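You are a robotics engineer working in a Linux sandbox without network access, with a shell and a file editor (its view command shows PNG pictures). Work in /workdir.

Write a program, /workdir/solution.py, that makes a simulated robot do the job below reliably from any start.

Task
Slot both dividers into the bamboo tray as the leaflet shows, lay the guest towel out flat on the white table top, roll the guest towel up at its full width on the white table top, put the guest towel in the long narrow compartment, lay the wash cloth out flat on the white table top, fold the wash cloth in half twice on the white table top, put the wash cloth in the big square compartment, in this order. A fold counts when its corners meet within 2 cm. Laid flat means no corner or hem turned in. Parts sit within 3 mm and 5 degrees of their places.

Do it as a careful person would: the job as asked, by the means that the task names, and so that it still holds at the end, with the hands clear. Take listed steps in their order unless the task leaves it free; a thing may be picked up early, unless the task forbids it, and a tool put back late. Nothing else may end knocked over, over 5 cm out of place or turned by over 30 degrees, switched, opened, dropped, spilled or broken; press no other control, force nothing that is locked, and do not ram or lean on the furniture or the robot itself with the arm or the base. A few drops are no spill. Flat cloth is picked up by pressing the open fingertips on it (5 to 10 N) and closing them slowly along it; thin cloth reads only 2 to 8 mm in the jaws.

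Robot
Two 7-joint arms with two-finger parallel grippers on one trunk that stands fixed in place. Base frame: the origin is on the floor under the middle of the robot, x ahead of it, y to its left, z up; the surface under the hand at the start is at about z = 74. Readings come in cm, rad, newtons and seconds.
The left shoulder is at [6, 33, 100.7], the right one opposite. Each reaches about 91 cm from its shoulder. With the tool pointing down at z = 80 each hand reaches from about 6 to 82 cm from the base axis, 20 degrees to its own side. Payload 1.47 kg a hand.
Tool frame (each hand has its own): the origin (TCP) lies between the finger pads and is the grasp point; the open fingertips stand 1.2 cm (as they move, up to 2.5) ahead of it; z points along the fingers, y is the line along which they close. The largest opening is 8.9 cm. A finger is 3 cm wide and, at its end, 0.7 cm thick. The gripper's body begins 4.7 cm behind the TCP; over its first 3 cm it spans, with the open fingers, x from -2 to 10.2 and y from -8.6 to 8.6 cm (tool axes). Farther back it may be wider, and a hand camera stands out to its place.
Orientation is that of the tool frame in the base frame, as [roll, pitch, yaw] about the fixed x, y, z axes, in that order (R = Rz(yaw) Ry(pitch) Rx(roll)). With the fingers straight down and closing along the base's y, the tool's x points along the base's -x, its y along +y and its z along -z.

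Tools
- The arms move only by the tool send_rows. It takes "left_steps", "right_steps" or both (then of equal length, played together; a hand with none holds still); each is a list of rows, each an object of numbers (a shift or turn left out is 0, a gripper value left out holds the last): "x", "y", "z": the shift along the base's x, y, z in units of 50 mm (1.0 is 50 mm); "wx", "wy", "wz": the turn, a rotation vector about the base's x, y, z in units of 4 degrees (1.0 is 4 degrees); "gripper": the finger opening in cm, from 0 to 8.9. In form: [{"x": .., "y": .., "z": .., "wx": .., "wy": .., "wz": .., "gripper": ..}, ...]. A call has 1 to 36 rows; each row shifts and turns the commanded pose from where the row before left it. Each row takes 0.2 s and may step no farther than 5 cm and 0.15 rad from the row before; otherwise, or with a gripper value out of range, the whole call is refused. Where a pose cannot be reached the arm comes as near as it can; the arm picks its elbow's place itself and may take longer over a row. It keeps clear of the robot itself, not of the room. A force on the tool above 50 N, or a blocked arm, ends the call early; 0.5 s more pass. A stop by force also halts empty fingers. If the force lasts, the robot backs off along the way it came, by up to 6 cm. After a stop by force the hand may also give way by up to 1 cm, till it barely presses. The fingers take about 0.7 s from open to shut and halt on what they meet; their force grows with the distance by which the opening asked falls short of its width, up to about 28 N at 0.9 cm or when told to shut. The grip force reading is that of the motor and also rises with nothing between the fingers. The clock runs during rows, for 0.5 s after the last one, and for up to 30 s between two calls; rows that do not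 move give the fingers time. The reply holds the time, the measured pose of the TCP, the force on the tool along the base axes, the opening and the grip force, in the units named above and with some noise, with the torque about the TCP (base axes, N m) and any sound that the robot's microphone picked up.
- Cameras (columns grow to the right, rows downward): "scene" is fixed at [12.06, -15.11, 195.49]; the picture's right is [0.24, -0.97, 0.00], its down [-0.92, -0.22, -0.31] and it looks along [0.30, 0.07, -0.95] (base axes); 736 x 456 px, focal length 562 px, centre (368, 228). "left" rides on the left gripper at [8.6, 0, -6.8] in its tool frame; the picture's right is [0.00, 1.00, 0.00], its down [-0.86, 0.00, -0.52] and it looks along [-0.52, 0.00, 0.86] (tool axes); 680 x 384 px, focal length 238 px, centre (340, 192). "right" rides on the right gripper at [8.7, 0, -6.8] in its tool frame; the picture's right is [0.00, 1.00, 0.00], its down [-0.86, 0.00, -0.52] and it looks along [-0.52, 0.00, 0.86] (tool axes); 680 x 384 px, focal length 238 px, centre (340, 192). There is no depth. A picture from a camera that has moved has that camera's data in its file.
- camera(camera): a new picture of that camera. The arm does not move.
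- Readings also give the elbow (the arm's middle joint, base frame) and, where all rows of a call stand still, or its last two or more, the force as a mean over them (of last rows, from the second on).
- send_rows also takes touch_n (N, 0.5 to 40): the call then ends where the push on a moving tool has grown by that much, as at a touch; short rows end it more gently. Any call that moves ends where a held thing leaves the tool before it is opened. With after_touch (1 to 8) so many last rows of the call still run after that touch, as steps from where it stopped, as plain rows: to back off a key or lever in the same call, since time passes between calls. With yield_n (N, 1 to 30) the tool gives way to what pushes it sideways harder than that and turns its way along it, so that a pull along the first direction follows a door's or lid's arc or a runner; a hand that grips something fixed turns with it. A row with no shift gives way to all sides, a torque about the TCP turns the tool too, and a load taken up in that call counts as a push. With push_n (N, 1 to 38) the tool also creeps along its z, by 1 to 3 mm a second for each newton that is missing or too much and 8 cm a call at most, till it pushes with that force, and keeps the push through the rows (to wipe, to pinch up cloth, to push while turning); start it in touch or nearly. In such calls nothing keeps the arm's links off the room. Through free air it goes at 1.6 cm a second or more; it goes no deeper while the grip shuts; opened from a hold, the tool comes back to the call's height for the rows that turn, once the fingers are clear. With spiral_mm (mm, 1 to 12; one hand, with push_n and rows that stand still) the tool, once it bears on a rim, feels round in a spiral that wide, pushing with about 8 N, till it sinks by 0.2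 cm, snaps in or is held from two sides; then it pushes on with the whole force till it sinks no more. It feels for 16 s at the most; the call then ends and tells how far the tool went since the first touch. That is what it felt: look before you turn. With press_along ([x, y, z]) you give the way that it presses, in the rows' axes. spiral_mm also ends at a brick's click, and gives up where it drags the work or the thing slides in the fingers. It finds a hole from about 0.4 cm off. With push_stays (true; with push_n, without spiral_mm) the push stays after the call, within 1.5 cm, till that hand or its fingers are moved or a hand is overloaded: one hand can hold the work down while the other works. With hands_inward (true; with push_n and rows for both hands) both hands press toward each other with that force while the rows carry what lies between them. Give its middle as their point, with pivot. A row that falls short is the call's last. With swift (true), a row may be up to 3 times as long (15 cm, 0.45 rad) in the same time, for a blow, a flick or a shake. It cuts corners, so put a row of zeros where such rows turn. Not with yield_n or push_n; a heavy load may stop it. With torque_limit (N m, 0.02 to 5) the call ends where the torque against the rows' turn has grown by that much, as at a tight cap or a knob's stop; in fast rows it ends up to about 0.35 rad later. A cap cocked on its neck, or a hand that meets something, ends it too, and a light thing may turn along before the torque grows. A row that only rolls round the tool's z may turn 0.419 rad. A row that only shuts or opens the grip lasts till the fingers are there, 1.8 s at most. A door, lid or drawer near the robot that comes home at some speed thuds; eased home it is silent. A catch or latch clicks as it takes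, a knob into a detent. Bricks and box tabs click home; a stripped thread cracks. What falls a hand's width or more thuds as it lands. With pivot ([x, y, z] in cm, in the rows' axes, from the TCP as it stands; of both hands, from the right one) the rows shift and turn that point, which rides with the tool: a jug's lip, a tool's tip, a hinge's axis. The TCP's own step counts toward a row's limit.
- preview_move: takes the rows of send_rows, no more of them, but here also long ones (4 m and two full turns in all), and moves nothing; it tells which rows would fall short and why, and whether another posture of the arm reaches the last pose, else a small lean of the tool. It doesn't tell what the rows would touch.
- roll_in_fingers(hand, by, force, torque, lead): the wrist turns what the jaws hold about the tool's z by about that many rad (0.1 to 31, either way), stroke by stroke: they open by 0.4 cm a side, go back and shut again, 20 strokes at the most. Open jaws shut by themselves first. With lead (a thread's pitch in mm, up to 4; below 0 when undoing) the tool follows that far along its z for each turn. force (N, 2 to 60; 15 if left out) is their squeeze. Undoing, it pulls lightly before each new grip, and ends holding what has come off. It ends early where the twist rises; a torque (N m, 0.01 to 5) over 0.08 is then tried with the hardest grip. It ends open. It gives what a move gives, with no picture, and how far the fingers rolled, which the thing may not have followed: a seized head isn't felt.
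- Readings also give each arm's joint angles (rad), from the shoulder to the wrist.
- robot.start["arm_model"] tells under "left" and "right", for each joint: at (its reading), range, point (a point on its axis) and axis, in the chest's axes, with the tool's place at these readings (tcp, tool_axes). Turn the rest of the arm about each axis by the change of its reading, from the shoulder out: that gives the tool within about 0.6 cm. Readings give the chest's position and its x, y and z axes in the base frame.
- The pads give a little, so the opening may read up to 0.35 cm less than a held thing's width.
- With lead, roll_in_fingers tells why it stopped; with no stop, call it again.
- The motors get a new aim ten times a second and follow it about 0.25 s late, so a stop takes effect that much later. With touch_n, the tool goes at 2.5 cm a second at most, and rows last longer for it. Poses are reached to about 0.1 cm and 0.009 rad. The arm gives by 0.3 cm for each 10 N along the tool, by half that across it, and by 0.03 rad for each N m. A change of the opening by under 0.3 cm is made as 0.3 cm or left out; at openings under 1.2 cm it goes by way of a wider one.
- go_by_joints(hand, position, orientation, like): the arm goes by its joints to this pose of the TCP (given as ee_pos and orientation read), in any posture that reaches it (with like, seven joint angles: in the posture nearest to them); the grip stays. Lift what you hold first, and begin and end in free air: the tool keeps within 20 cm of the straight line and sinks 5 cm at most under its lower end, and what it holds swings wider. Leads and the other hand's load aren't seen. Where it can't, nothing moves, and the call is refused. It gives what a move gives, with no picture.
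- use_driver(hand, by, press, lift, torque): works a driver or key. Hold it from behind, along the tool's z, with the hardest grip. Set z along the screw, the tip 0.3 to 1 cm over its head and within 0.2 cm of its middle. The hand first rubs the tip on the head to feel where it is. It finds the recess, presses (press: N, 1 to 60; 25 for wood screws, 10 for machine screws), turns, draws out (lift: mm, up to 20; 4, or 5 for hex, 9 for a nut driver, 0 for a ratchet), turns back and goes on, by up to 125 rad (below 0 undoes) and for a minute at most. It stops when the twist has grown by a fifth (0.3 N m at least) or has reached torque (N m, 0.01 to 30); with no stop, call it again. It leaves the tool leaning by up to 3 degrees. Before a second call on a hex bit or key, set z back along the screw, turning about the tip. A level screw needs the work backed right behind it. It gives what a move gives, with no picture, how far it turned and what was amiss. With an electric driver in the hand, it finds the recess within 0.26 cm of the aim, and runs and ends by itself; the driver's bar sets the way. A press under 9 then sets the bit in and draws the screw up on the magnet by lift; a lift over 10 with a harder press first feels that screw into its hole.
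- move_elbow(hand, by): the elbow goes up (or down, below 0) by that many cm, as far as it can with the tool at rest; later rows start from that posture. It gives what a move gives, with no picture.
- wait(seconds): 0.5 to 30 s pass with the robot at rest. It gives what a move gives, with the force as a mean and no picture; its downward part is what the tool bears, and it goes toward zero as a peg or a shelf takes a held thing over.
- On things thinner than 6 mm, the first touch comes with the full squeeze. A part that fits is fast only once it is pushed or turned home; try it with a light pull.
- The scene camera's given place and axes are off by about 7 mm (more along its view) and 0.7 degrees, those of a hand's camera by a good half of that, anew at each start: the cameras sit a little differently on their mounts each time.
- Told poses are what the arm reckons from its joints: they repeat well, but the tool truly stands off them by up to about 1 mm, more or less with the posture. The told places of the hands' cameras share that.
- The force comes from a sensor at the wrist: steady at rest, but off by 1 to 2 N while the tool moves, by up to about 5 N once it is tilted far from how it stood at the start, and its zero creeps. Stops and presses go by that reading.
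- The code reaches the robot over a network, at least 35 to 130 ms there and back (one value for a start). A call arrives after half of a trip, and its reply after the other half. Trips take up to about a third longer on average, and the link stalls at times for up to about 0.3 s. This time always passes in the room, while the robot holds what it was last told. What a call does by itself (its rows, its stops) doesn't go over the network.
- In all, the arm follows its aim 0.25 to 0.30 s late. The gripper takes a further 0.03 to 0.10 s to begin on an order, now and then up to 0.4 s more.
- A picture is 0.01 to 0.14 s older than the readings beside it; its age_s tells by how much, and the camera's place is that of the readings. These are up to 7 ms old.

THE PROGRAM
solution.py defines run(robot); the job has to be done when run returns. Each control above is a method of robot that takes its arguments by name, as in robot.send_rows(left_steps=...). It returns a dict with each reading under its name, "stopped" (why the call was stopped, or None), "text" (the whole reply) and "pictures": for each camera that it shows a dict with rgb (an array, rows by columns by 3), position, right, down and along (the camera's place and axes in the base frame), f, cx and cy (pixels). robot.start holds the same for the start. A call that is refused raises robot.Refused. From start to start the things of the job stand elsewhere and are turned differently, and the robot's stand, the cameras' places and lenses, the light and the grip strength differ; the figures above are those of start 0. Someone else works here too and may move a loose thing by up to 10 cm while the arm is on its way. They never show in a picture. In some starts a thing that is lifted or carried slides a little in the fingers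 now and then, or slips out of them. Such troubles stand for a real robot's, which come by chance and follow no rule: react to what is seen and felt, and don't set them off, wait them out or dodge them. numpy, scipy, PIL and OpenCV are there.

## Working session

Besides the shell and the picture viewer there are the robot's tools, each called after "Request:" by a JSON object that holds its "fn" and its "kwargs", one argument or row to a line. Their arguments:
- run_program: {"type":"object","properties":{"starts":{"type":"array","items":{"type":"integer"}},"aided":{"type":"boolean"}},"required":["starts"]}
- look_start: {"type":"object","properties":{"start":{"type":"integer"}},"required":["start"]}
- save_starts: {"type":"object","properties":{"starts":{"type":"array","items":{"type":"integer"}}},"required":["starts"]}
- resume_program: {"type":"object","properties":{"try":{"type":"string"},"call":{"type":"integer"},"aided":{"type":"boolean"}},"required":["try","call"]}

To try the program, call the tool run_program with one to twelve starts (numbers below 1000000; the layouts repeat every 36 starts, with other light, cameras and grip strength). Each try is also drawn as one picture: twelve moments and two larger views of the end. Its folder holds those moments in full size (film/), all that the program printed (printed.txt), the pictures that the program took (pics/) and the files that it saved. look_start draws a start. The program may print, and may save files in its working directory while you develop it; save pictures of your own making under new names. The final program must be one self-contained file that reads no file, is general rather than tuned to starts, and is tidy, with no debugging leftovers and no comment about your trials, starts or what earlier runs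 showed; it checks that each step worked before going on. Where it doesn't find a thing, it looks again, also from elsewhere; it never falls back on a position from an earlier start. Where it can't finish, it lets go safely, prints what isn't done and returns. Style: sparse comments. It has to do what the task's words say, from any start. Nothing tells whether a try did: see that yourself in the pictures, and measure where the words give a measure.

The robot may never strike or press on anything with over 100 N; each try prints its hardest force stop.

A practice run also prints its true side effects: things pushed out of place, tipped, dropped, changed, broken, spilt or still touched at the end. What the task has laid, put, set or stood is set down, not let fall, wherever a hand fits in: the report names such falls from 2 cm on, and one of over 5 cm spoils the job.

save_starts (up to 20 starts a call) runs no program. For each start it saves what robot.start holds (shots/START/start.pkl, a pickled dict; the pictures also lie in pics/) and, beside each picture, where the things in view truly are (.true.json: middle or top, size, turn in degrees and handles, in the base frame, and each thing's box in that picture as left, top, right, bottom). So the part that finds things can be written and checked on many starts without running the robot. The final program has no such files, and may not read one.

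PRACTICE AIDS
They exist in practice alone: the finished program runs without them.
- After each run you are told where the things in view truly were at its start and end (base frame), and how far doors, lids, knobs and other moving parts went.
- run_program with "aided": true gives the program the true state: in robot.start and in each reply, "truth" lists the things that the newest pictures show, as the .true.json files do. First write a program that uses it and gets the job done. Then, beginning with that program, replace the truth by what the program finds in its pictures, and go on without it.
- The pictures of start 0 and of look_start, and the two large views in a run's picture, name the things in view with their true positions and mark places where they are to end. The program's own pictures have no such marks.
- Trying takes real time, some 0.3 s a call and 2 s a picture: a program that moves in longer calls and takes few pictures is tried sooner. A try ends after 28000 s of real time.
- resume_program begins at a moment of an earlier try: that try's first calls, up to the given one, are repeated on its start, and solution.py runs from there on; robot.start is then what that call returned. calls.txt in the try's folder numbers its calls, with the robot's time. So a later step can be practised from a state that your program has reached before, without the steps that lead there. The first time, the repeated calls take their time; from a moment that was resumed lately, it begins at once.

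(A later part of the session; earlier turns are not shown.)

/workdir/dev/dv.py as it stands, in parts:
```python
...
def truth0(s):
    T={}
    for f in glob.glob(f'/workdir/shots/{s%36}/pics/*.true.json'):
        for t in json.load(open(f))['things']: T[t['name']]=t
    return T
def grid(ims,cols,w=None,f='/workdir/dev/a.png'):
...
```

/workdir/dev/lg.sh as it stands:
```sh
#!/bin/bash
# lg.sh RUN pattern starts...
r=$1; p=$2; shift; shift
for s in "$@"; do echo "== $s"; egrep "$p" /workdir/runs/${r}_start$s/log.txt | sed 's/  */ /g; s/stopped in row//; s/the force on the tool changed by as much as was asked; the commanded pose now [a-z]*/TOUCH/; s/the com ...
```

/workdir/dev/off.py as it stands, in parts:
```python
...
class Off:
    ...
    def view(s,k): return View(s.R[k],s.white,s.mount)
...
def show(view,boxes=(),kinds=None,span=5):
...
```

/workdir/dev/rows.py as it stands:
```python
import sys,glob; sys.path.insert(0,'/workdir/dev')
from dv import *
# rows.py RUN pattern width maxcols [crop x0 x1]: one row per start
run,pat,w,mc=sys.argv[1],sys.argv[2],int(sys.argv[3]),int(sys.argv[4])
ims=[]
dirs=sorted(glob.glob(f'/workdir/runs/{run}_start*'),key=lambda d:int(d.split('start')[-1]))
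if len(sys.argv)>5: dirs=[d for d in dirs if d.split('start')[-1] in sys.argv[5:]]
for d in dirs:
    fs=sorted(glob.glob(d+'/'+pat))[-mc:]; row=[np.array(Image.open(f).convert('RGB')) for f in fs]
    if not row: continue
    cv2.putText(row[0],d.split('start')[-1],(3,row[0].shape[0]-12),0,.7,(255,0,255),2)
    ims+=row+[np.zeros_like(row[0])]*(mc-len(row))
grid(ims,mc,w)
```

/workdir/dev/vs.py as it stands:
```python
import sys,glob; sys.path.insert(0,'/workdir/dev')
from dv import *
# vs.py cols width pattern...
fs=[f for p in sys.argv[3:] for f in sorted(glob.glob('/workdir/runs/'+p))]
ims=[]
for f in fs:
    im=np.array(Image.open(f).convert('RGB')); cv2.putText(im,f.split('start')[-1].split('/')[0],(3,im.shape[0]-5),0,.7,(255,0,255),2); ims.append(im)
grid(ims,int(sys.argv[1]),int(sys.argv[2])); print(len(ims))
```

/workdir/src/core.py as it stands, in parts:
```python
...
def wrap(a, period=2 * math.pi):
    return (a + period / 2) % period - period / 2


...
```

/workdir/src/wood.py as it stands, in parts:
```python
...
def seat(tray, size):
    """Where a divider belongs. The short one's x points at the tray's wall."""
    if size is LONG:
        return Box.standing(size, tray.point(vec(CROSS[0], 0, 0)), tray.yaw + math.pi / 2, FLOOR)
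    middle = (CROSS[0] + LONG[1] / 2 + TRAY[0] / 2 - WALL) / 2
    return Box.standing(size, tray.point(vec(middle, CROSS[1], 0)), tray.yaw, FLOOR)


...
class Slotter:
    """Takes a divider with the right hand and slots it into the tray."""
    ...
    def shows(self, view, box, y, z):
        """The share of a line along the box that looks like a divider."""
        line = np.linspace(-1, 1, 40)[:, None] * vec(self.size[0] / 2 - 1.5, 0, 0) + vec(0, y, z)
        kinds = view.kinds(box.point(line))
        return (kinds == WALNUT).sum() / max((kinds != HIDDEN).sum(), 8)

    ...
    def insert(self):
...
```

View /workdir/dev/a.png

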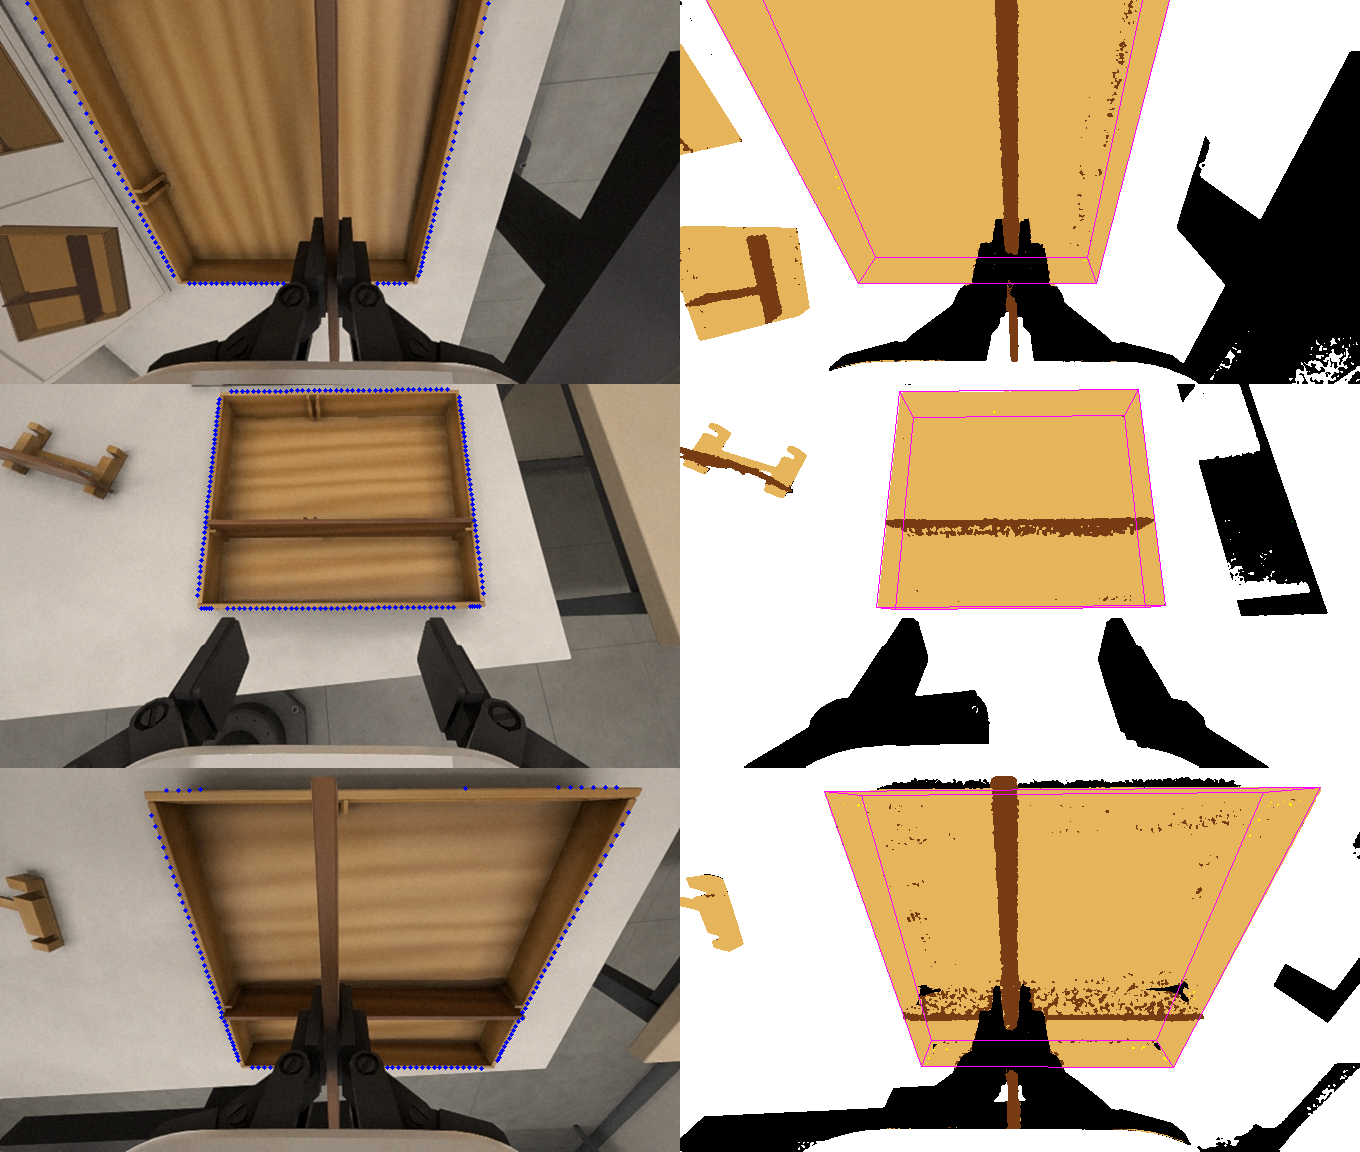

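```bash
cd /workdir; cat > /tmp/t2.py <<'E'
import sys; sys.path.insert(0,'/workdir/dev')
from off import *
o=Off('053_start5'); print(o.tray.p,o.tray.yaw,o.ks)
ims=[]
for k in (141,152,155):
    if k not in o.R: continue
    v=o.view(k); t,share,_=fit(o.tray,[v],WOOD,SLIDING,(10,5,2)); print(k,share,t.p,t.yaw)
    g=seat(t,SHORT); S=Slotter(None,SHORT,'s')
    print([S.shows(v,g,0,z) for z in (1.9,2.2,2.5,4.2)])
    ims+=show(v,[t,g],WOOD,2)
grid(ims,2)
E
python3 /tmp/t2.py
```

```text
[ 44.46 -43.45  76.25] 1.519660792273565 [8, 14, 18, 22, 26, 29, 33, 36, 40, 53, 81, 87, 90, 94, 98, 111, 141, 144, 147, 152, 155, 168, 183, 199, 236, 282, 320]
141 0.9694656488549618 [ 44.4  -43.45  76.25] 1.5206350990482131
[np.float64(1.0), np.float64(1.0), np.float64(1.0), np.float64(0.975)]
152 0.9391891891891891 [ 44.32 -43.41  76.25] 1.5188431988945568
[np.float64(1.0), np.float64(1.0), np.float64(1.0), np.float64(1.0)]
155 0.8860759493670886 [ 44.44 -43.49  76.25] 1.5162666765235697
[np.float64(1.0), np.float64(1.0), np.float64(1.0), np.float64(0.425)]
```

View /workdir/dev/a.png

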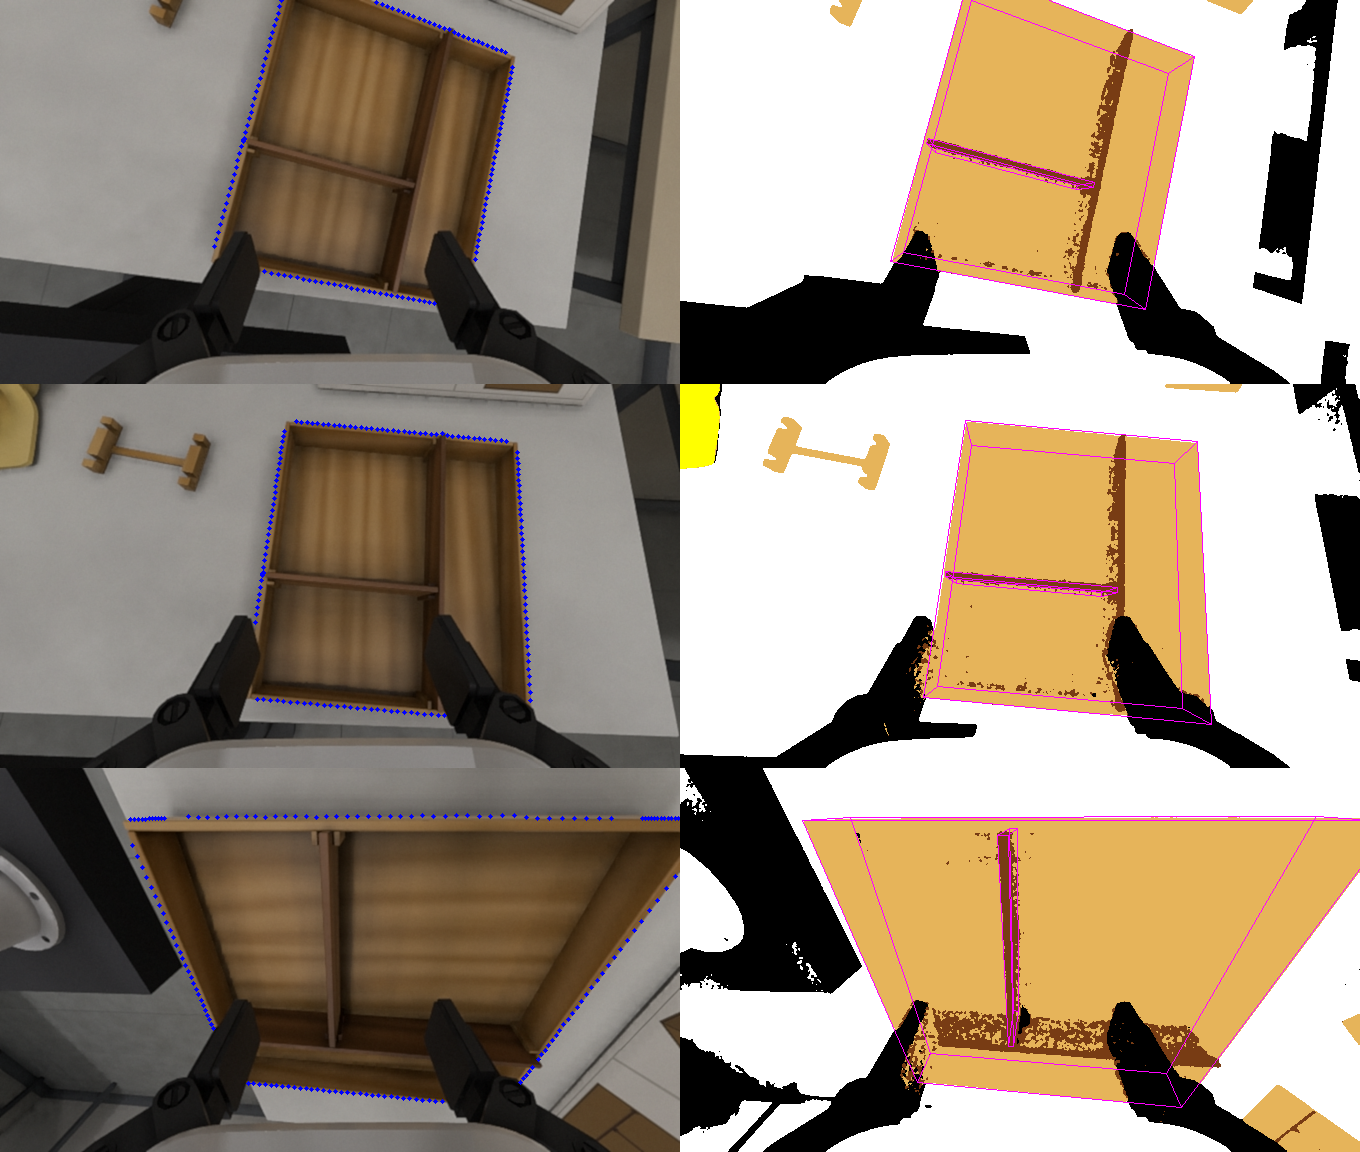

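```bash
cd /workdir; sed -n 40,165p runs/053_start11/calls.txt | cut -c1-170 | head -130; cat > /tmp/t3.py <<'E'
import sys; sys.path.insert(0,'/workdir/dev')
from off import *
o=Off('053_start11'); print(o.tray.p,o.tray.yaw,o.ks[:22]); T=truth0(11); print(T['bamboo tray'],T['long divider'])
ims=[]
for k in o.ks[9:15]:
    v=o.view(k); t,share,_=fit(o.tray,[v],WOOD,SLIDING,(10,5,2)); print(k,share,t.p,math.degrees(t.yaw))
    ims+=show(v,[t],WOOD,2)[:1]
grid(ims,2)
E
python3 /tmp/t3.py
```

```text
40 64.0 s send_rows
41 65.2 s send_rows
42 65.9 s send_rows
43 66.0 s camera
44 67.4 s send_rows
45 68.1 s send_rows
46 68.9 s send_rows
47 72.2 s send_rows
48 73.2 s send_rows
49 74.9 s send_rows
50 75.7 s send_rows
51 76.5 s send_rows
52 77.5 s send_rows
53 79.0 s send_rows
54 80.0 s send_rows
55 80.7 s send_rows
56 81.5 s send_rows
57 83.1 s send_rows
58 84.0 s send_rows
59 85.6 s send_rows
60 86.7 s send_rows
61 87.6 s send_rows
62 87.7 s camera
63 89.2 s send_rows
64 89.9 s send_rows
65 90.7 s send_rows
66 94.0 s send_rows
67 94.9 s send_rows
68 96.6 s send_rows
69 97.4 s send_rows
70 98.1 s send_rows
71 99.1 s send_rows
72 100.8 s send_rows
73 101.8 s send_rows
74 102.5 s send_rows
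75 103.3 s send_rows
76 104.0 s send_rows
77 104.8 s send_rows
78 105.5 s send_rows
79 107.1 s send_rows
80 108.0 s send_rows
81 109.6 s send_rows
82 110.8 s send_rows
83 111.5 s send_rows
84 111.5 s camera
85 113.1 s send_rows
86 113.8 s send_rows
87 114.6 s send_rows
88 118.0 s send_rows
89 119.0 s send_rows
90 121.3 s send_rows
91 122.8 s send_rows
92 123.6 s send_rows
93 124.5 s send_rows
94 126.1 s send_rows
95 127.0 s send_rows
96 127.8 s send_rows
97 128.6 s send_rows
98 130.1 s send_rows
99 131.1 s send_rows
100 132.7 s send_rows
101 134.2 s send_rows
102 135.4 s send_rows
103 136.1 s send_rows
104 136.3 s camera
105 137.7 s send_rows
106 138.4 s send_rows
107 139.2 s send_rows
108 142.5 s send_rows
109 143.4 s send_rows
110 145.1 s send_rows
111 145.9 s send_rows
112 146.6 s send_rows
113 147.6 s send_rows
114 149.2 s send_rows
115 150.1 s send_rows
116 150.9 s send_rows
117 151.6 s send_rows
118 152.4 s send_rows
119 153.1 s send_rows
120 153.9 s send_rows
121 154.7 s send_rows
122 155.4 s send_rows
123 156.2 s send_rows
124 156.9 s send_rows
125 157.7 s send_rows
126 158.4 s send_rows
127 159.2 s send_rows
128 160.8 s send_rows
129 161.7 s send_rows
130 163.3 s send_rows
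131 164.4 s send_rows
132 165.2 s send_rows
133 165.2 s camera
134 167.4 s send_rows
135 168.1 s send_rows
136 169.0 s send_rows
137 172.5 s send_rows
138 174.2 s send_rows
139 175.9 s send_rows
140 176.7 s send_rows
141 177.4 s send_rows
142 178.4 s send_rows
143 180.7 s send_rows
144 181.7 s send_rows
145 182.4 s send_rows
146 183.2 s send_rows
147 183.9 s send_rows
148 184.7 s send_rows
149 185.4 s send_rows
150 186.2 s send_rows
151 187.0 s send_rows
152 187.7 s send_rows
153 188.5 s send_rows
154 189.2 s send_rows
155 190.0 s send_rows
156 190.7 s send_rows
157 191.5 s send_rows
158 192.2 s send_rows
159 193.0 s send_rows
160 193.8 s send_rows
161 194.5 s send_rows
162 196.1 s send_rows
163 197.0 s send_rows
164 199.4 s send_rows
165 201.6 s send_rows
[ 61.02 -52.44  76.25] 1.636256505374928 [8, 14, 18, 22, 26, 29, 33, 36, 40, 53, 75, 101, 125, 157, 198, 202, 205, 208, 212, 224, 254, 317]
{'name': 'bamboo tray', 'centre': [61.2, -52.5, 76.2], 'size': [30.8, 34.2, 4.5], 'yaw': 94.0, 'tilt': 0, 'foot_top_z': [74.0, 78.5], 'box': [0, 176, 92, 298]} {'name': 'long divider', 'centre': [70.1, -10.4, 76.9], 'size': [32.8, 1.4, 5.0], 'yaw': -79.0, 'tilt': 0, 'foot_top_z': [74.4, 79.4], 'box': [107, 244, 278, 288]}
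53 0.7333333333333333 [ 60.85 -52.45  76.25] 93.64150430217822
75 0.6043956043956044 [ 60.9  -52.44  76.25] 93.8644924410495
101 0.8111111111111111 [ 60.96 -52.34  76.25] 94.14383409633555
125 0.7191011235955056 [ 61.1  -52.37  76.25] 94.10056521705356
157 0.6629213483146067 [ 61.12 -52.39  76.25] 94.08842537618592
198 0.9219858156028369 [ 61.51 -52.19  76.25] 94.60898108248483
```

View /workdir/dev/a.png

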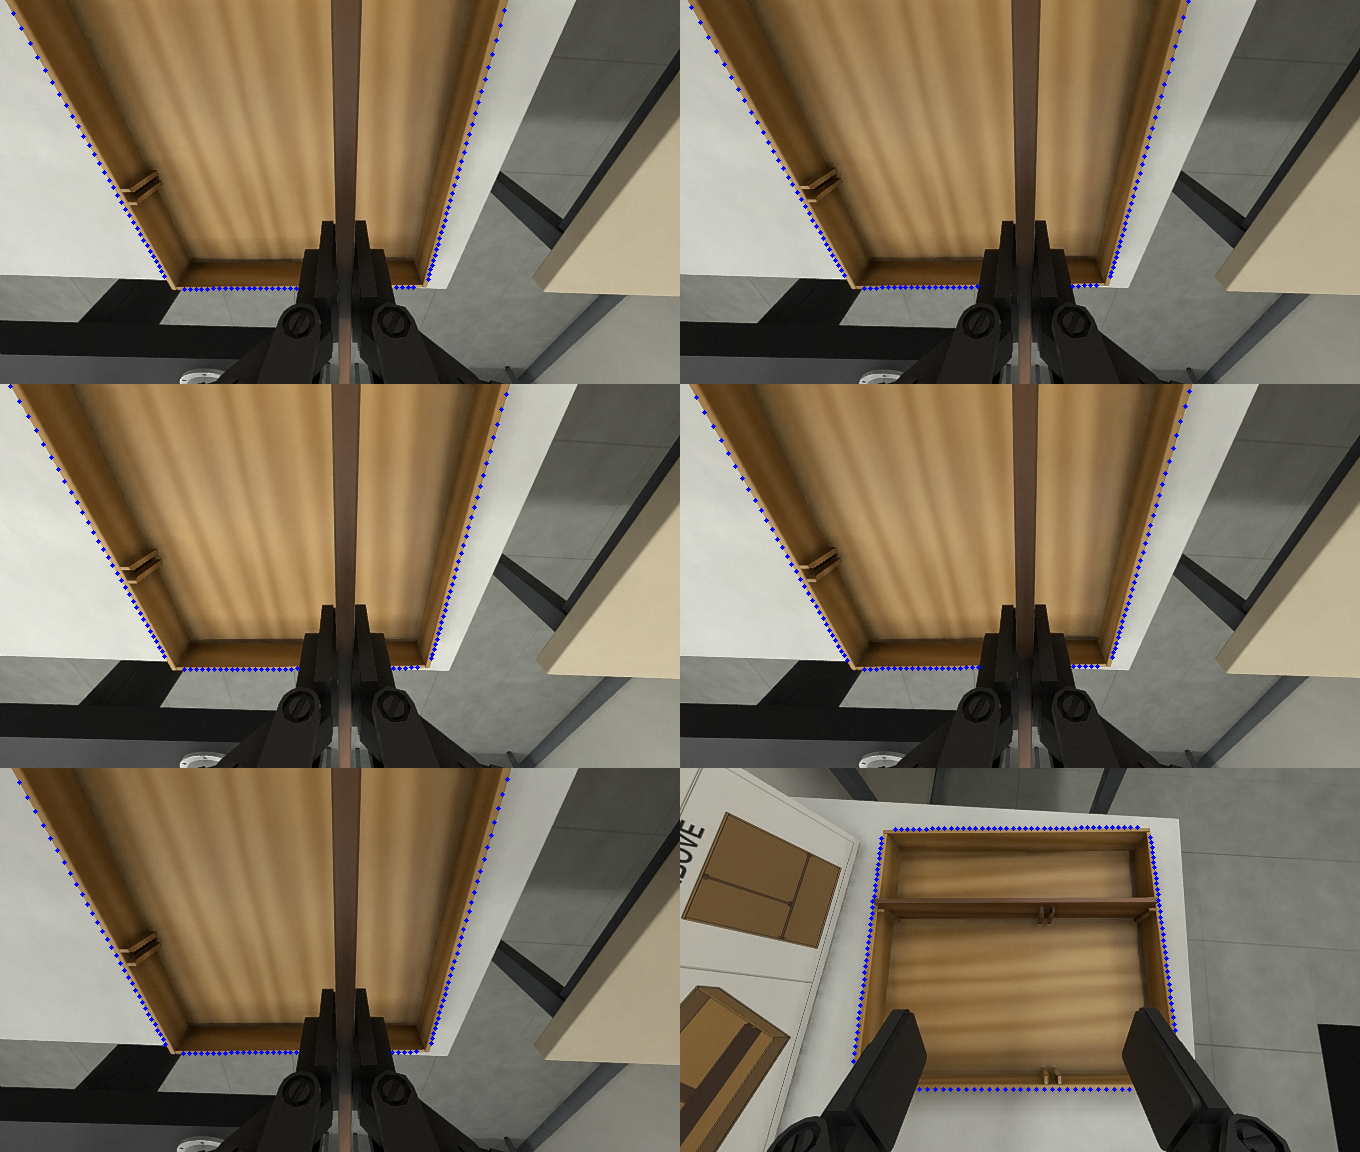

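```bash
cd /workdir; for f in runs/*/log.txt; do n=$(grep -c "slot ->" $f); if [ $n -gt 0 ]; then echo -n "$(dirname $f | sed 's/runs.//; s/_start/:/') $(grep -E 'slot ->|seated ->' $f | sed 's/.*slot -> T.*/T/; s/.*slot -> F.*/f/; s/.*seated -> T.*/|/; s/.*seated -> F.*/X/' | tr -d '\n')   "; fi; done; echo; cat > /tmp/t4.py <<'E'
import sys; sys.path.insert(0,'/workdir/dev')
from off import *
for s in (1,5,9,11,15,26,28,33):
    o=Off(f'053_start{s}'); T=truth0(s)['bamboo tray']
    k=o.ks[9]; v=o.view(k); t,share,_=fit(o.tray,[v],WOOD,SLIDING,(10,5,2))
    t2,share2,_=fit(o.tray,[v],WOOD,vec(3,3,.3,.01,.01,.2),(10,5,2))
    e=lambda t:(((t.p-T['centre'])@t.R)[:3].round(2),round(math.degrees(wrap(t.yaw-math.radians(T['yaw']))),2))
    print(s,o.mount[:3],np.degrees(o.mount[3:]),e(o.tray),k,round(share,2),e(t),round(share2,2),e(t2),o.R[k].get('age_s'))
E
python3 /tmp/t4.py
```

```text
025:41 T|T|   025:45 T|T|   025:51 T|   025:62 ffT|T|   025:76 T|T|   028:111 T|T|   028:120 T|   028:51 T|T|   028:53 T|fT|   028:74 T|T|   028:80 T|T|   053:1 T|T|   053:11 ffffT|T|   053:15 T|T|   053:26 T|   053:28 T|T|   053:33 T|T|   053:5 T|TXffffff   053:9 T|T|   
1 [ 0.41 -0.    0.77] [0.37 0.35 0.23] (array([ 0.13, -0.05,  0.05]), 0.08) 53 0.97 (array([ 0.18, -0.03,  0.05]), 0.07) 0.98 (array([ 0.16, -0.05,  0.05]), 0.06) 0.05
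5 [-0.14  0.2  -1.4 ] [-0.48  0.22  0.37] (array([-0.04, -0.16,  0.05]), 0.07) 53 0.77 (array([-0.04, -0.1 ,  0.05]), 0.04) 0.77 (array([-0.04, -0.07,  0.06]), 0.02) 0.075
9 [ 0.23  0.84 -0.32] [ 0.19  0.06 -0.38] (array([ 0.03, -0.1 ,  0.05]), 0.32) 53 0.98 (array([ 0.04, -0.12,  0.05]), 0.37) 0.98 (array([ 0.04, -0.16,  0.07]), 0.37) 0.037
11 [-0.19  0.49  0.77] [0.35 0.01 0.22] (array([0.07, 0.18, 0.05]), -0.25) 53 0.73 (array([0.08, 0.35, 0.05]), -0.36) 0.98 (array([0.1 , 0.27, 0.16]), -0.24) 0.082
15 [ 0.49  0.23 -0.8 ] [-0.03  0.13  0.08] (array([ 0.06, -0.12,  0.05]), -0.0) 52 0.99 (array([ 0.05, -0.11,  0.05]), -0.02) 1.0 (array([ 0.02, -0.12,  0.1 ]), -0.07) 0.017
26 [ 0.36  0.25 -1.  ] [-0.1  -0.15  0.03] (array([-0.08,  0.12,  0.05]), 0.47) 52 0.92 (array([0.08, 0.25, 0.05]), 0.41) 0.97 (array([0.1 , 0.17, 0.13]), 0.5) 0.023
28 [0.3  0.   0.79] [ 0.64 -0.16  0.08] (array([ 0.08, -0.1 ,  0.05]), -0.2) 56 1.0 (array([ 0.13, -0.1 ,  0.05]), -0.19) 1.0 (array([ 0.14, -0.15,  0.07]), -0.19) 0.043
33 [-0.06 -0.56 -0.16] [-0.25  0.38  0.16] (array([-0.23, -0.07,  0.05]), 0.57) 52 0.82 (array([-0.13, -0.03,  0.05]), 0.52) 0.83 (array([-0.16,  0.02, -0.02]), 0.37) 0.038
```

```bash
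cd /workdir; python3 dev/vs.py 7 220 '053_start11/v1[3-9]g.png' ; W=170 dev/lg.sh 053 'look|flip|wrap|LOST|shape_up|STOP|stow|in_tray|flatten' 28 | tail -42
```

```text
7
[275 624s] flip [0.43, 0.52]
[281 635s] look 12 g a0.62 0.62 o[42.9 0.4] -9d 24.2x28.2 gap0.8 76.9
[286 670s] flip [0.67, 0.81]
[292 684s] look 13 g a0.63 0.63 o[39.4 1.3] -14d 24.6x28.2 gap0.7 76.8
[297 713s] flip [0.64, 0.93]
[303 727s] look 14 g a0.50 0.5 o[42.7 -0.2] -13d 19.7x28.3 gap1.1 78.1
[308 746s] flip [0.84, 0.81]
[314 760s] look 15 g a0.46 0.46 o[43.4 -0.4] -12d 17.8x28.7 gap1.3 78.0
[319 780s] flip [0.84, 0.96]
[325 793s] look 16 g a0.46 0.46 o[40.9 0.4] -15d 18.0x28.7 gap1.4 77.8
[330 815s] flip [0.81, 0.49]
[334 824s] look 17 g a0.46 0.46 o[41.4 0.] -13d 17.9x28.8 gap1.5 77.7
[339 844s] flip [0.84, 0.43]
[343 852s] look 18 g a0.44 0.44 o[42.2 -0.4] -10d 17.1x29.0 gap1.7 77.7
[350 884s] wrap_tail [0.64, 0.67]
[358 901s] look 19 g a0.27 0.26 o[43.7 -1.2] -9d 10.1x29.4 gap1.0 77.5
[363 935s] flip [0.23, 0.52]
[373 953s] look 20 g a0.27 0.27 o[46.4 -1.7] -8d 10.2x29.4 gap1.0 77.7
[375 981s] LOST guest towel ('left', 'right') [0.23, 0.0]
[382 996s] look 21 g a0.27 0.27 o[47. -1.8] -7d 10.1x29.5 gap1.3 77.7
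[384 1032s] LOST guest towel ('left', 'right') [0.32, 0.0]
[391 1047s] look 22 g a0.27 0.27 o[47. -1.6] -8d 10.3x29.3 gap1.4 77.6
[393 1079s] LOST guest towel ('left', 'right') [0.35, 0.0]
[402 1098s] look 23 g a0.27 0.27 o[47.2 -1.2] -10d 10.2x29.3 gap1.4 77.6
[404 1126s] LOST guest towel ('left', 'right') [0.0, 0.0]
[405 1128s] shape_up 
[411 1141s] look 24 g a0.27 0.27 o[47.4 -0.6] -12d 10.2x29.2 gap1.4 77.6
[425 1184s] look 25 g a0.27 0.27 o[47.5 -0.4] -12d 10.3x28.8 gap1.2 77.3
[440 1224s] look 26 g a0.27 0.28 o[49.5 0.7] -17d 10.3x29.2 gap1.6 77.3
[455 1266s] look 27 g a0.27 0.27 o[50.9 -1.3] -11d 10.3x29.3 gap0.9 77.4
[470 1308s] look 28 g a0.27 0.26 o[52.6 -0.8] -14d 10.0x29.2 gap1.0 77.7
[485 1350s] look 29 g a0.26 0.26 o[54. -2.5] -8d 10.2x28.9 gap1.6 77.7
[503 1404s] look 30 g a0.27 0.25 o[65.7 0.9] -1d 10.1x29.2 gap1.2 77.2
[517 1447s] look 31 g a0.91 0.91 o[36.3 1.6] -3d 36.0x27.7 gap0.6 75.0
[530 1486s] look 32 g a0.90 0.9 o[38.5 1.9] -4d 35.4x27.8 gap0.6 75.9
[545 1534s] look 33 g a0.92 0.91 o[36.5 2.1] -3d 36.1x28.0 gap0.8 75.9
[559 1583s] look 34 g a0.90 0.9 o[40.4 2.9] -2d 35.7x27.9 gap0.6 76.1
[572 1626s] look 35 g a0.91 0.91 o[38.7 3.] -2d 36.1x27.8 gap1.3 75.9
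[587 1673s] look 36 g a0.91 0.91 o[40.7 2.9] -1d 35.7x27.8 gap0.6 75.8
[600 1711s] look 37 g a0.93 0.92 o[39. 3.] -1d 36.3x27.8 gap0.7 75.9
[614 1758s] look 38 g a0.92 0.92 o[39.4 1.] 1d 36.4x27.8 gap0.6 76.1
[629 1804s] look 39 g a0.94 0.93 o[37.2 1.3] 0d 36.8x27.7 gap0.7 75.9
```

View /workdir/dev/a.png

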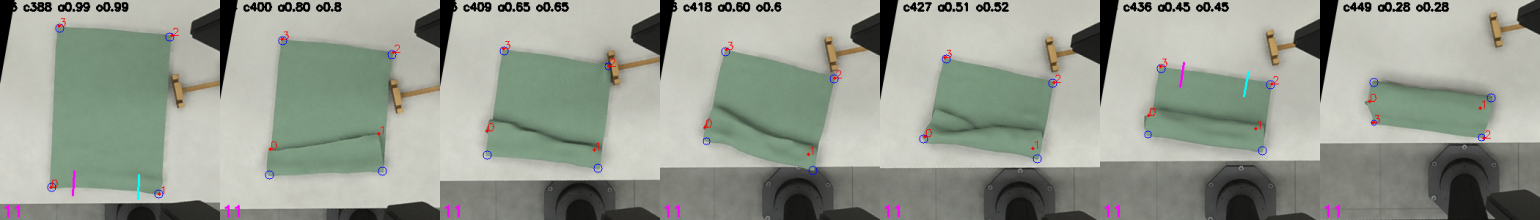

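```bash
cd /workdir; for d in runs/0[0-4]*; do n=$(ls $d/p*.png $d/s*.png 2>/dev/null | wc -l); [ $n -gt 0 ] && echo -n "$(basename $d):$n "; done; echo; python3 dev/vs.py 4 384 '03[6-9]_start0/p*.png'
```

```text
004_start0:6 005_start0:4 006_start0:3 007_start0:4 007_start2:4 007_start5:4 007_start8:4 008_start0:3 009_start0:3 010_start0:4 011_start0:4 012_start0:4 013_start0:3 014_start0:6 015_start0:5 017_start0:5 018_start0:8 019_start0:8 020_start0:10 021_start0:6 030_start0:10 031_start0:4 032_start0:1 034_start0:5 035_start454:5 035_start490:4 035_start526:4 035_start598:6 035_start634:3 035_start670:6 035_start706:6 038_start0:8 039_start0:5 042_start0:2 043_start0:3 044_start0:4 046_start0:12 047_start0:2 049_start0:6 
13
```

View /workdir/dev/a.png

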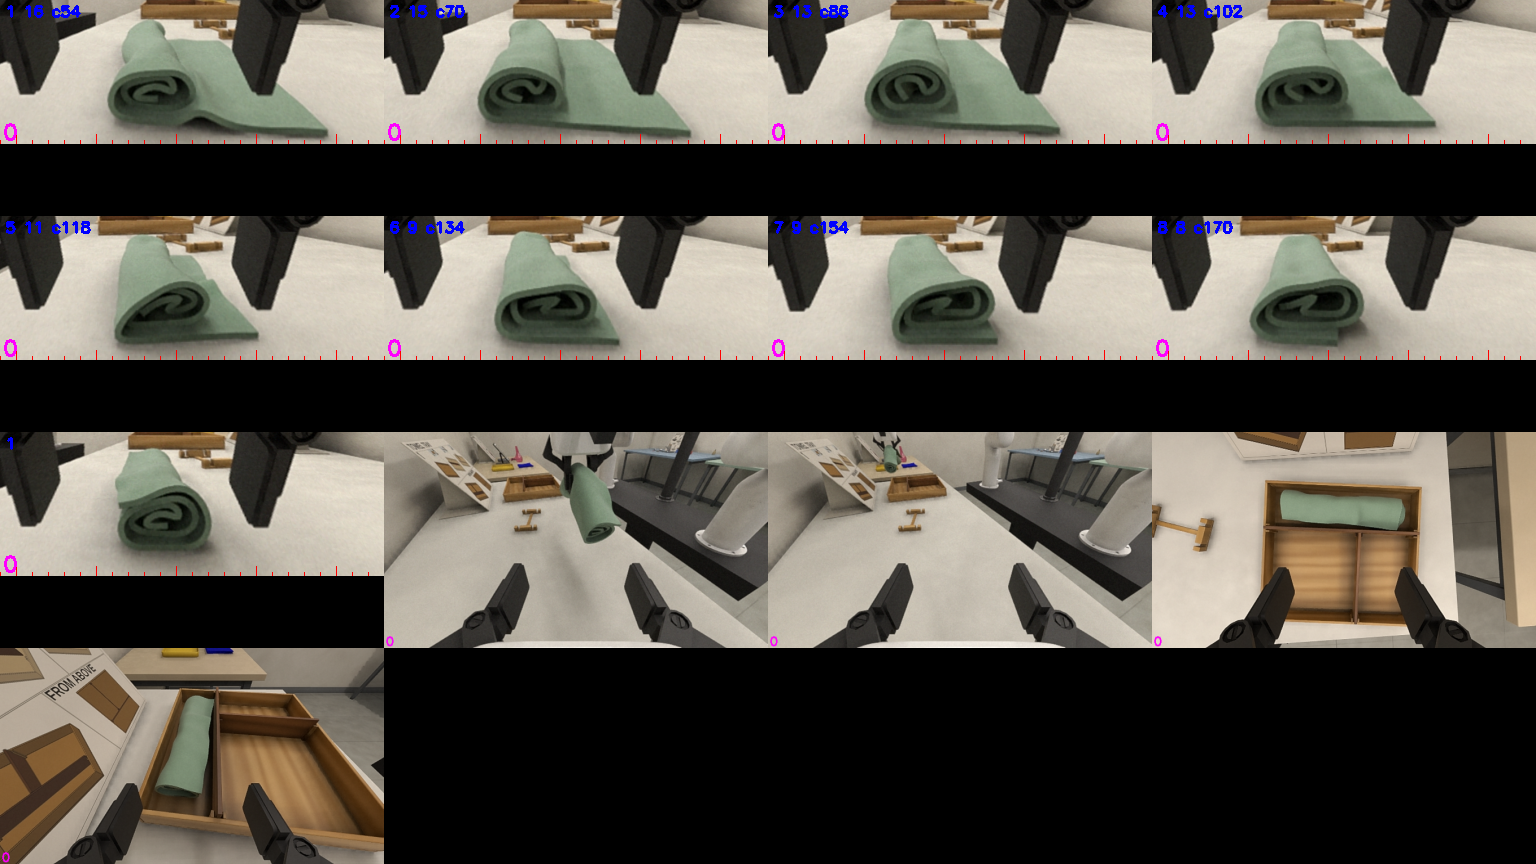

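```bash
cd /workdir; ls -d runs/03[3-9]* runs/04[01]* | tr '\n' ' '; for r in runs/034_start0 runs/035_start* runs/036* runs/037* runs/038* runs/039*; do echo "== $r"; grep -E "look .* g|flip|wrap" $r/log.txt | sed 's/.*look [0-9]* g a[^o]*o\[[^]]*\]//; s/gap[0-9.]*//; s/.*flip -> None/F/' | tr '\n' ';' | cut -c1-420; echo; done; python3 dev/rows.py 035 'p*.png' 256 6
```

```text
runs/033_start0 runs/034_start0 runs/035_start454 runs/035_start490 runs/035_start526 runs/035_start562 runs/035_start598 runs/035_start634 runs/035_start670 runs/035_start706 runs/036_start634 runs/037_start634 runs/038_start0 runs/039_start0 runs/040_start0 runs/041_start0 == runs/034_start0
 0d 39.4x27.5  75.3; 0d 31.3x27.6  75.7; -0d 27.3x27.6  76.7; 0d 22.0x28.4  78.3; 6d 17.2x28.2  78.7; 5d 9.9x29.0  78.1;

== runs/035_start454
[31 49s] look 1 w a0.37 0.32 o[61.3 14.1] 4d 17.5x20.5  79.6;[40 72s] look 2 w a0.35 0.32 o[64.5 42. ] 16d 21.2x16.2  79.5; -33d 24.1x17.0  79.7; -27d 35.4x27.3  76.9; -2d 39.4x27.9  74.7; -1d 31.6x27.9  75.9; 0d 27.7x28.0  76.8; 2d 24.3x28.0  77.2; 1d 19.5x28.3  78.0; 7d 19.6x28.2  77.9; 5d 15.8x28.0  78.6;

== runs/035_start490
[31 49s] look 1 w a0.36 0.32 o[62.7  9.7] 26d 16.1x21.1  79.6;[40 72s] look 2 w a0.36 0.32 o[63.6 45.5] -15d 22.0x16.2  79.7; -33d 24.3x17.1  79.7; 22d 36.3x28.1  77.4; 13d 36.2x28.0  76.2; -11d 36.1x28.0  76.1; -1d 39.5x27.7  75.3; -1d 31.6x27.7  76.0; 1d 26.9x27.8  77.1; 2d 22.5x28.5  77.7; -6d 21.2x28.2  77.9; -8d 16.6x28.7  78.1;

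== runs/035_start526
[31 49s] look 1 w a0.37 0.32 o[62.5 20. ] -22d 20.3x16.9  79.6;[40 70s] look 2 w a0.37 0.32 o[66.8 39.1] 40d 17.0x21.2  79.4; -34d 24.2x17.0  79.7; 23d 36.4x28.0  76.8; 1d 27.8x39.4  76.5; -1d 27.6x39.6  76.8; -5d 39.9x27.4  75.0; -5d 32.8x27.6  75.9; -5d 28.3x27.6  76.7; -8d 21.0x29.0  77.1; -21d 17.8x29.2  78.2; -20d 13.4x29.7  78.5;

== runs/035_start562
[31 47s] look 1 w a0.35 0.32 o[62.1 19.5] -22d 19.9x16.6  79.6;[40 68s] look 2 w a0.39 0.37 o[65.9 39.3] 33d 16.1x20.5  79.8; -34d 24.1x17.0  79.7; 24d 36.3x27.9  77.1; 6d 38.2x27.8  75.9; -16d 39.4x27.7  76.7; 0d 39.1x27.8  75.3; 0d 39.3x27.9  75.1; -1d 36.4x27.7  76.9; 1d 39.2x27.8  75.0; 2d 39.3x27.8  75.1; -2d 39.6x27.7  75.1; -1d 39.5x27.9  75.2; 3d 39.4x27.8  75.3; -1d 39.6x27.7  75.0; 2d 39.3x27.8  75.3; 2d 39

== runs/035_start598
[33 54s] look 1 w a0.37 0.32 o[62.9 19.6] -22d 20.2x17.1  79.6;[42 75s] look 2 w a0.37 0.32 o[65.7 51. ] -42d 21.9x16.5  79.3; -33d 24.3x17.0  79.7; 22d 38.1x27.4  77.4; 44d 22.0x26.0  79.4; -29d 20.1x34.2  78.0; -26d 19.8x35.7  78.0; -24d 19.0x36.5  78.1; 6d 20.2x42.8  77.9; 0d 37.3x27.6  75.3; 0d 37.5x27.8  75.1; -0d 39.8x27.7  75.2; -1d 34.5x27.6  76.0; -2d 29.9x27.8  76.9; -2d 26.0x28.2  77.0; -2d 24.9x28.0  77.1

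== runs/035_start634
[31 48s] look 1 w a0.36 0.32 o[62.6 20. ] -22d 20.0x16.8  79.6;[40 70s] look 2 w a0.36 0.33 o[66.5 38.5] 41d 16.9x21.5  79.4; -34d 24.1x17.0  79.7; 16d 37.5x27.8  76.9; 9d 37.9x27.8  76.4; -10d 39.9x27.7  75.1; -7d 33.6x27.7  76.9; -5d 33.5x27.7  76.6; -5d 19.7x23.6  81.2; 8d 12.6x19.6  80.2;

== runs/035_start670
[31 48s] look 1 w a0.35 0.32 o[64.2  9.5] 33d 15.8x20.9  79.6;[40 70s] look 2 w a0.34 0.32 o[64.4 46.8] -14d 21.3x15.9  79.4; -34d 24.2x17.0  79.7; 24d 36.6x28.0  77.0; 12d 36.2x28.0  76.9; -15d 35.6x28.0  76.3; -1d 39.4x27.8  75.6; -2d 31.7x27.9  76.1; 0d 26.2x27.9  76.9; -1d 24.9x28.0  76.7; 0d 24.5x28.1  76.6; -1d 24.1x27.9  77.1; -0d 24.1x27.8  76.8; 1d 24.0x27.8  76.9;

== runs/035_start706
[31 49s] look 1 w a0.37 0.32 o[62.6 19.5] -22d 20.4x17.0  79.6;[40 70s] look 2 w a0.38 0.33 o[66.4 37.8] 43d 17.2x21.7  79.6; -33d 24.3x17.0  79.7; 24d 36.1x27.9  77.2; 11d 36.7x27.9  76.2; -16d 36.8x27.7  76.9; 0d 39.2x27.8  75.3; -0d 31.6x27.8  76.2; -1d 27.4x28.0  77.0; 2d 24.7x28.0  77.1; 2d 25.2x27.8  77.3; 3d 25.6x27.8  77.8; 4d 25.7x27.8  77.5; 5d 25.6x27.8  77.6;

== runs/036_start634

== runs/037_start634

== runs/038_start0
 0d 39.4x27.5  75.3; 0d 31.3x27.6  75.7; 0d 27.1x27.6  76.8; -0d 22.1x27.9  77.6; -5d 19.3x28.2  78.0; -9d 15.5x28.0  78.2; -7d 14.6x28.1  78.0; -5d 13.5x28.4  78.3; -1d 12.7x28.5  78.0; 5d 10.8x28.4  78.3; 2d 9.1x29.0  78.5; 5d 8.6x28.7  78.0; 7d 7.9x29.2  78.0;

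== runs/039_start0
 -8d 15.6x28.0  78.2;[13 576s] wrapped [0.48, 0.44]; -7d 7.3x29.5  78.6;
```

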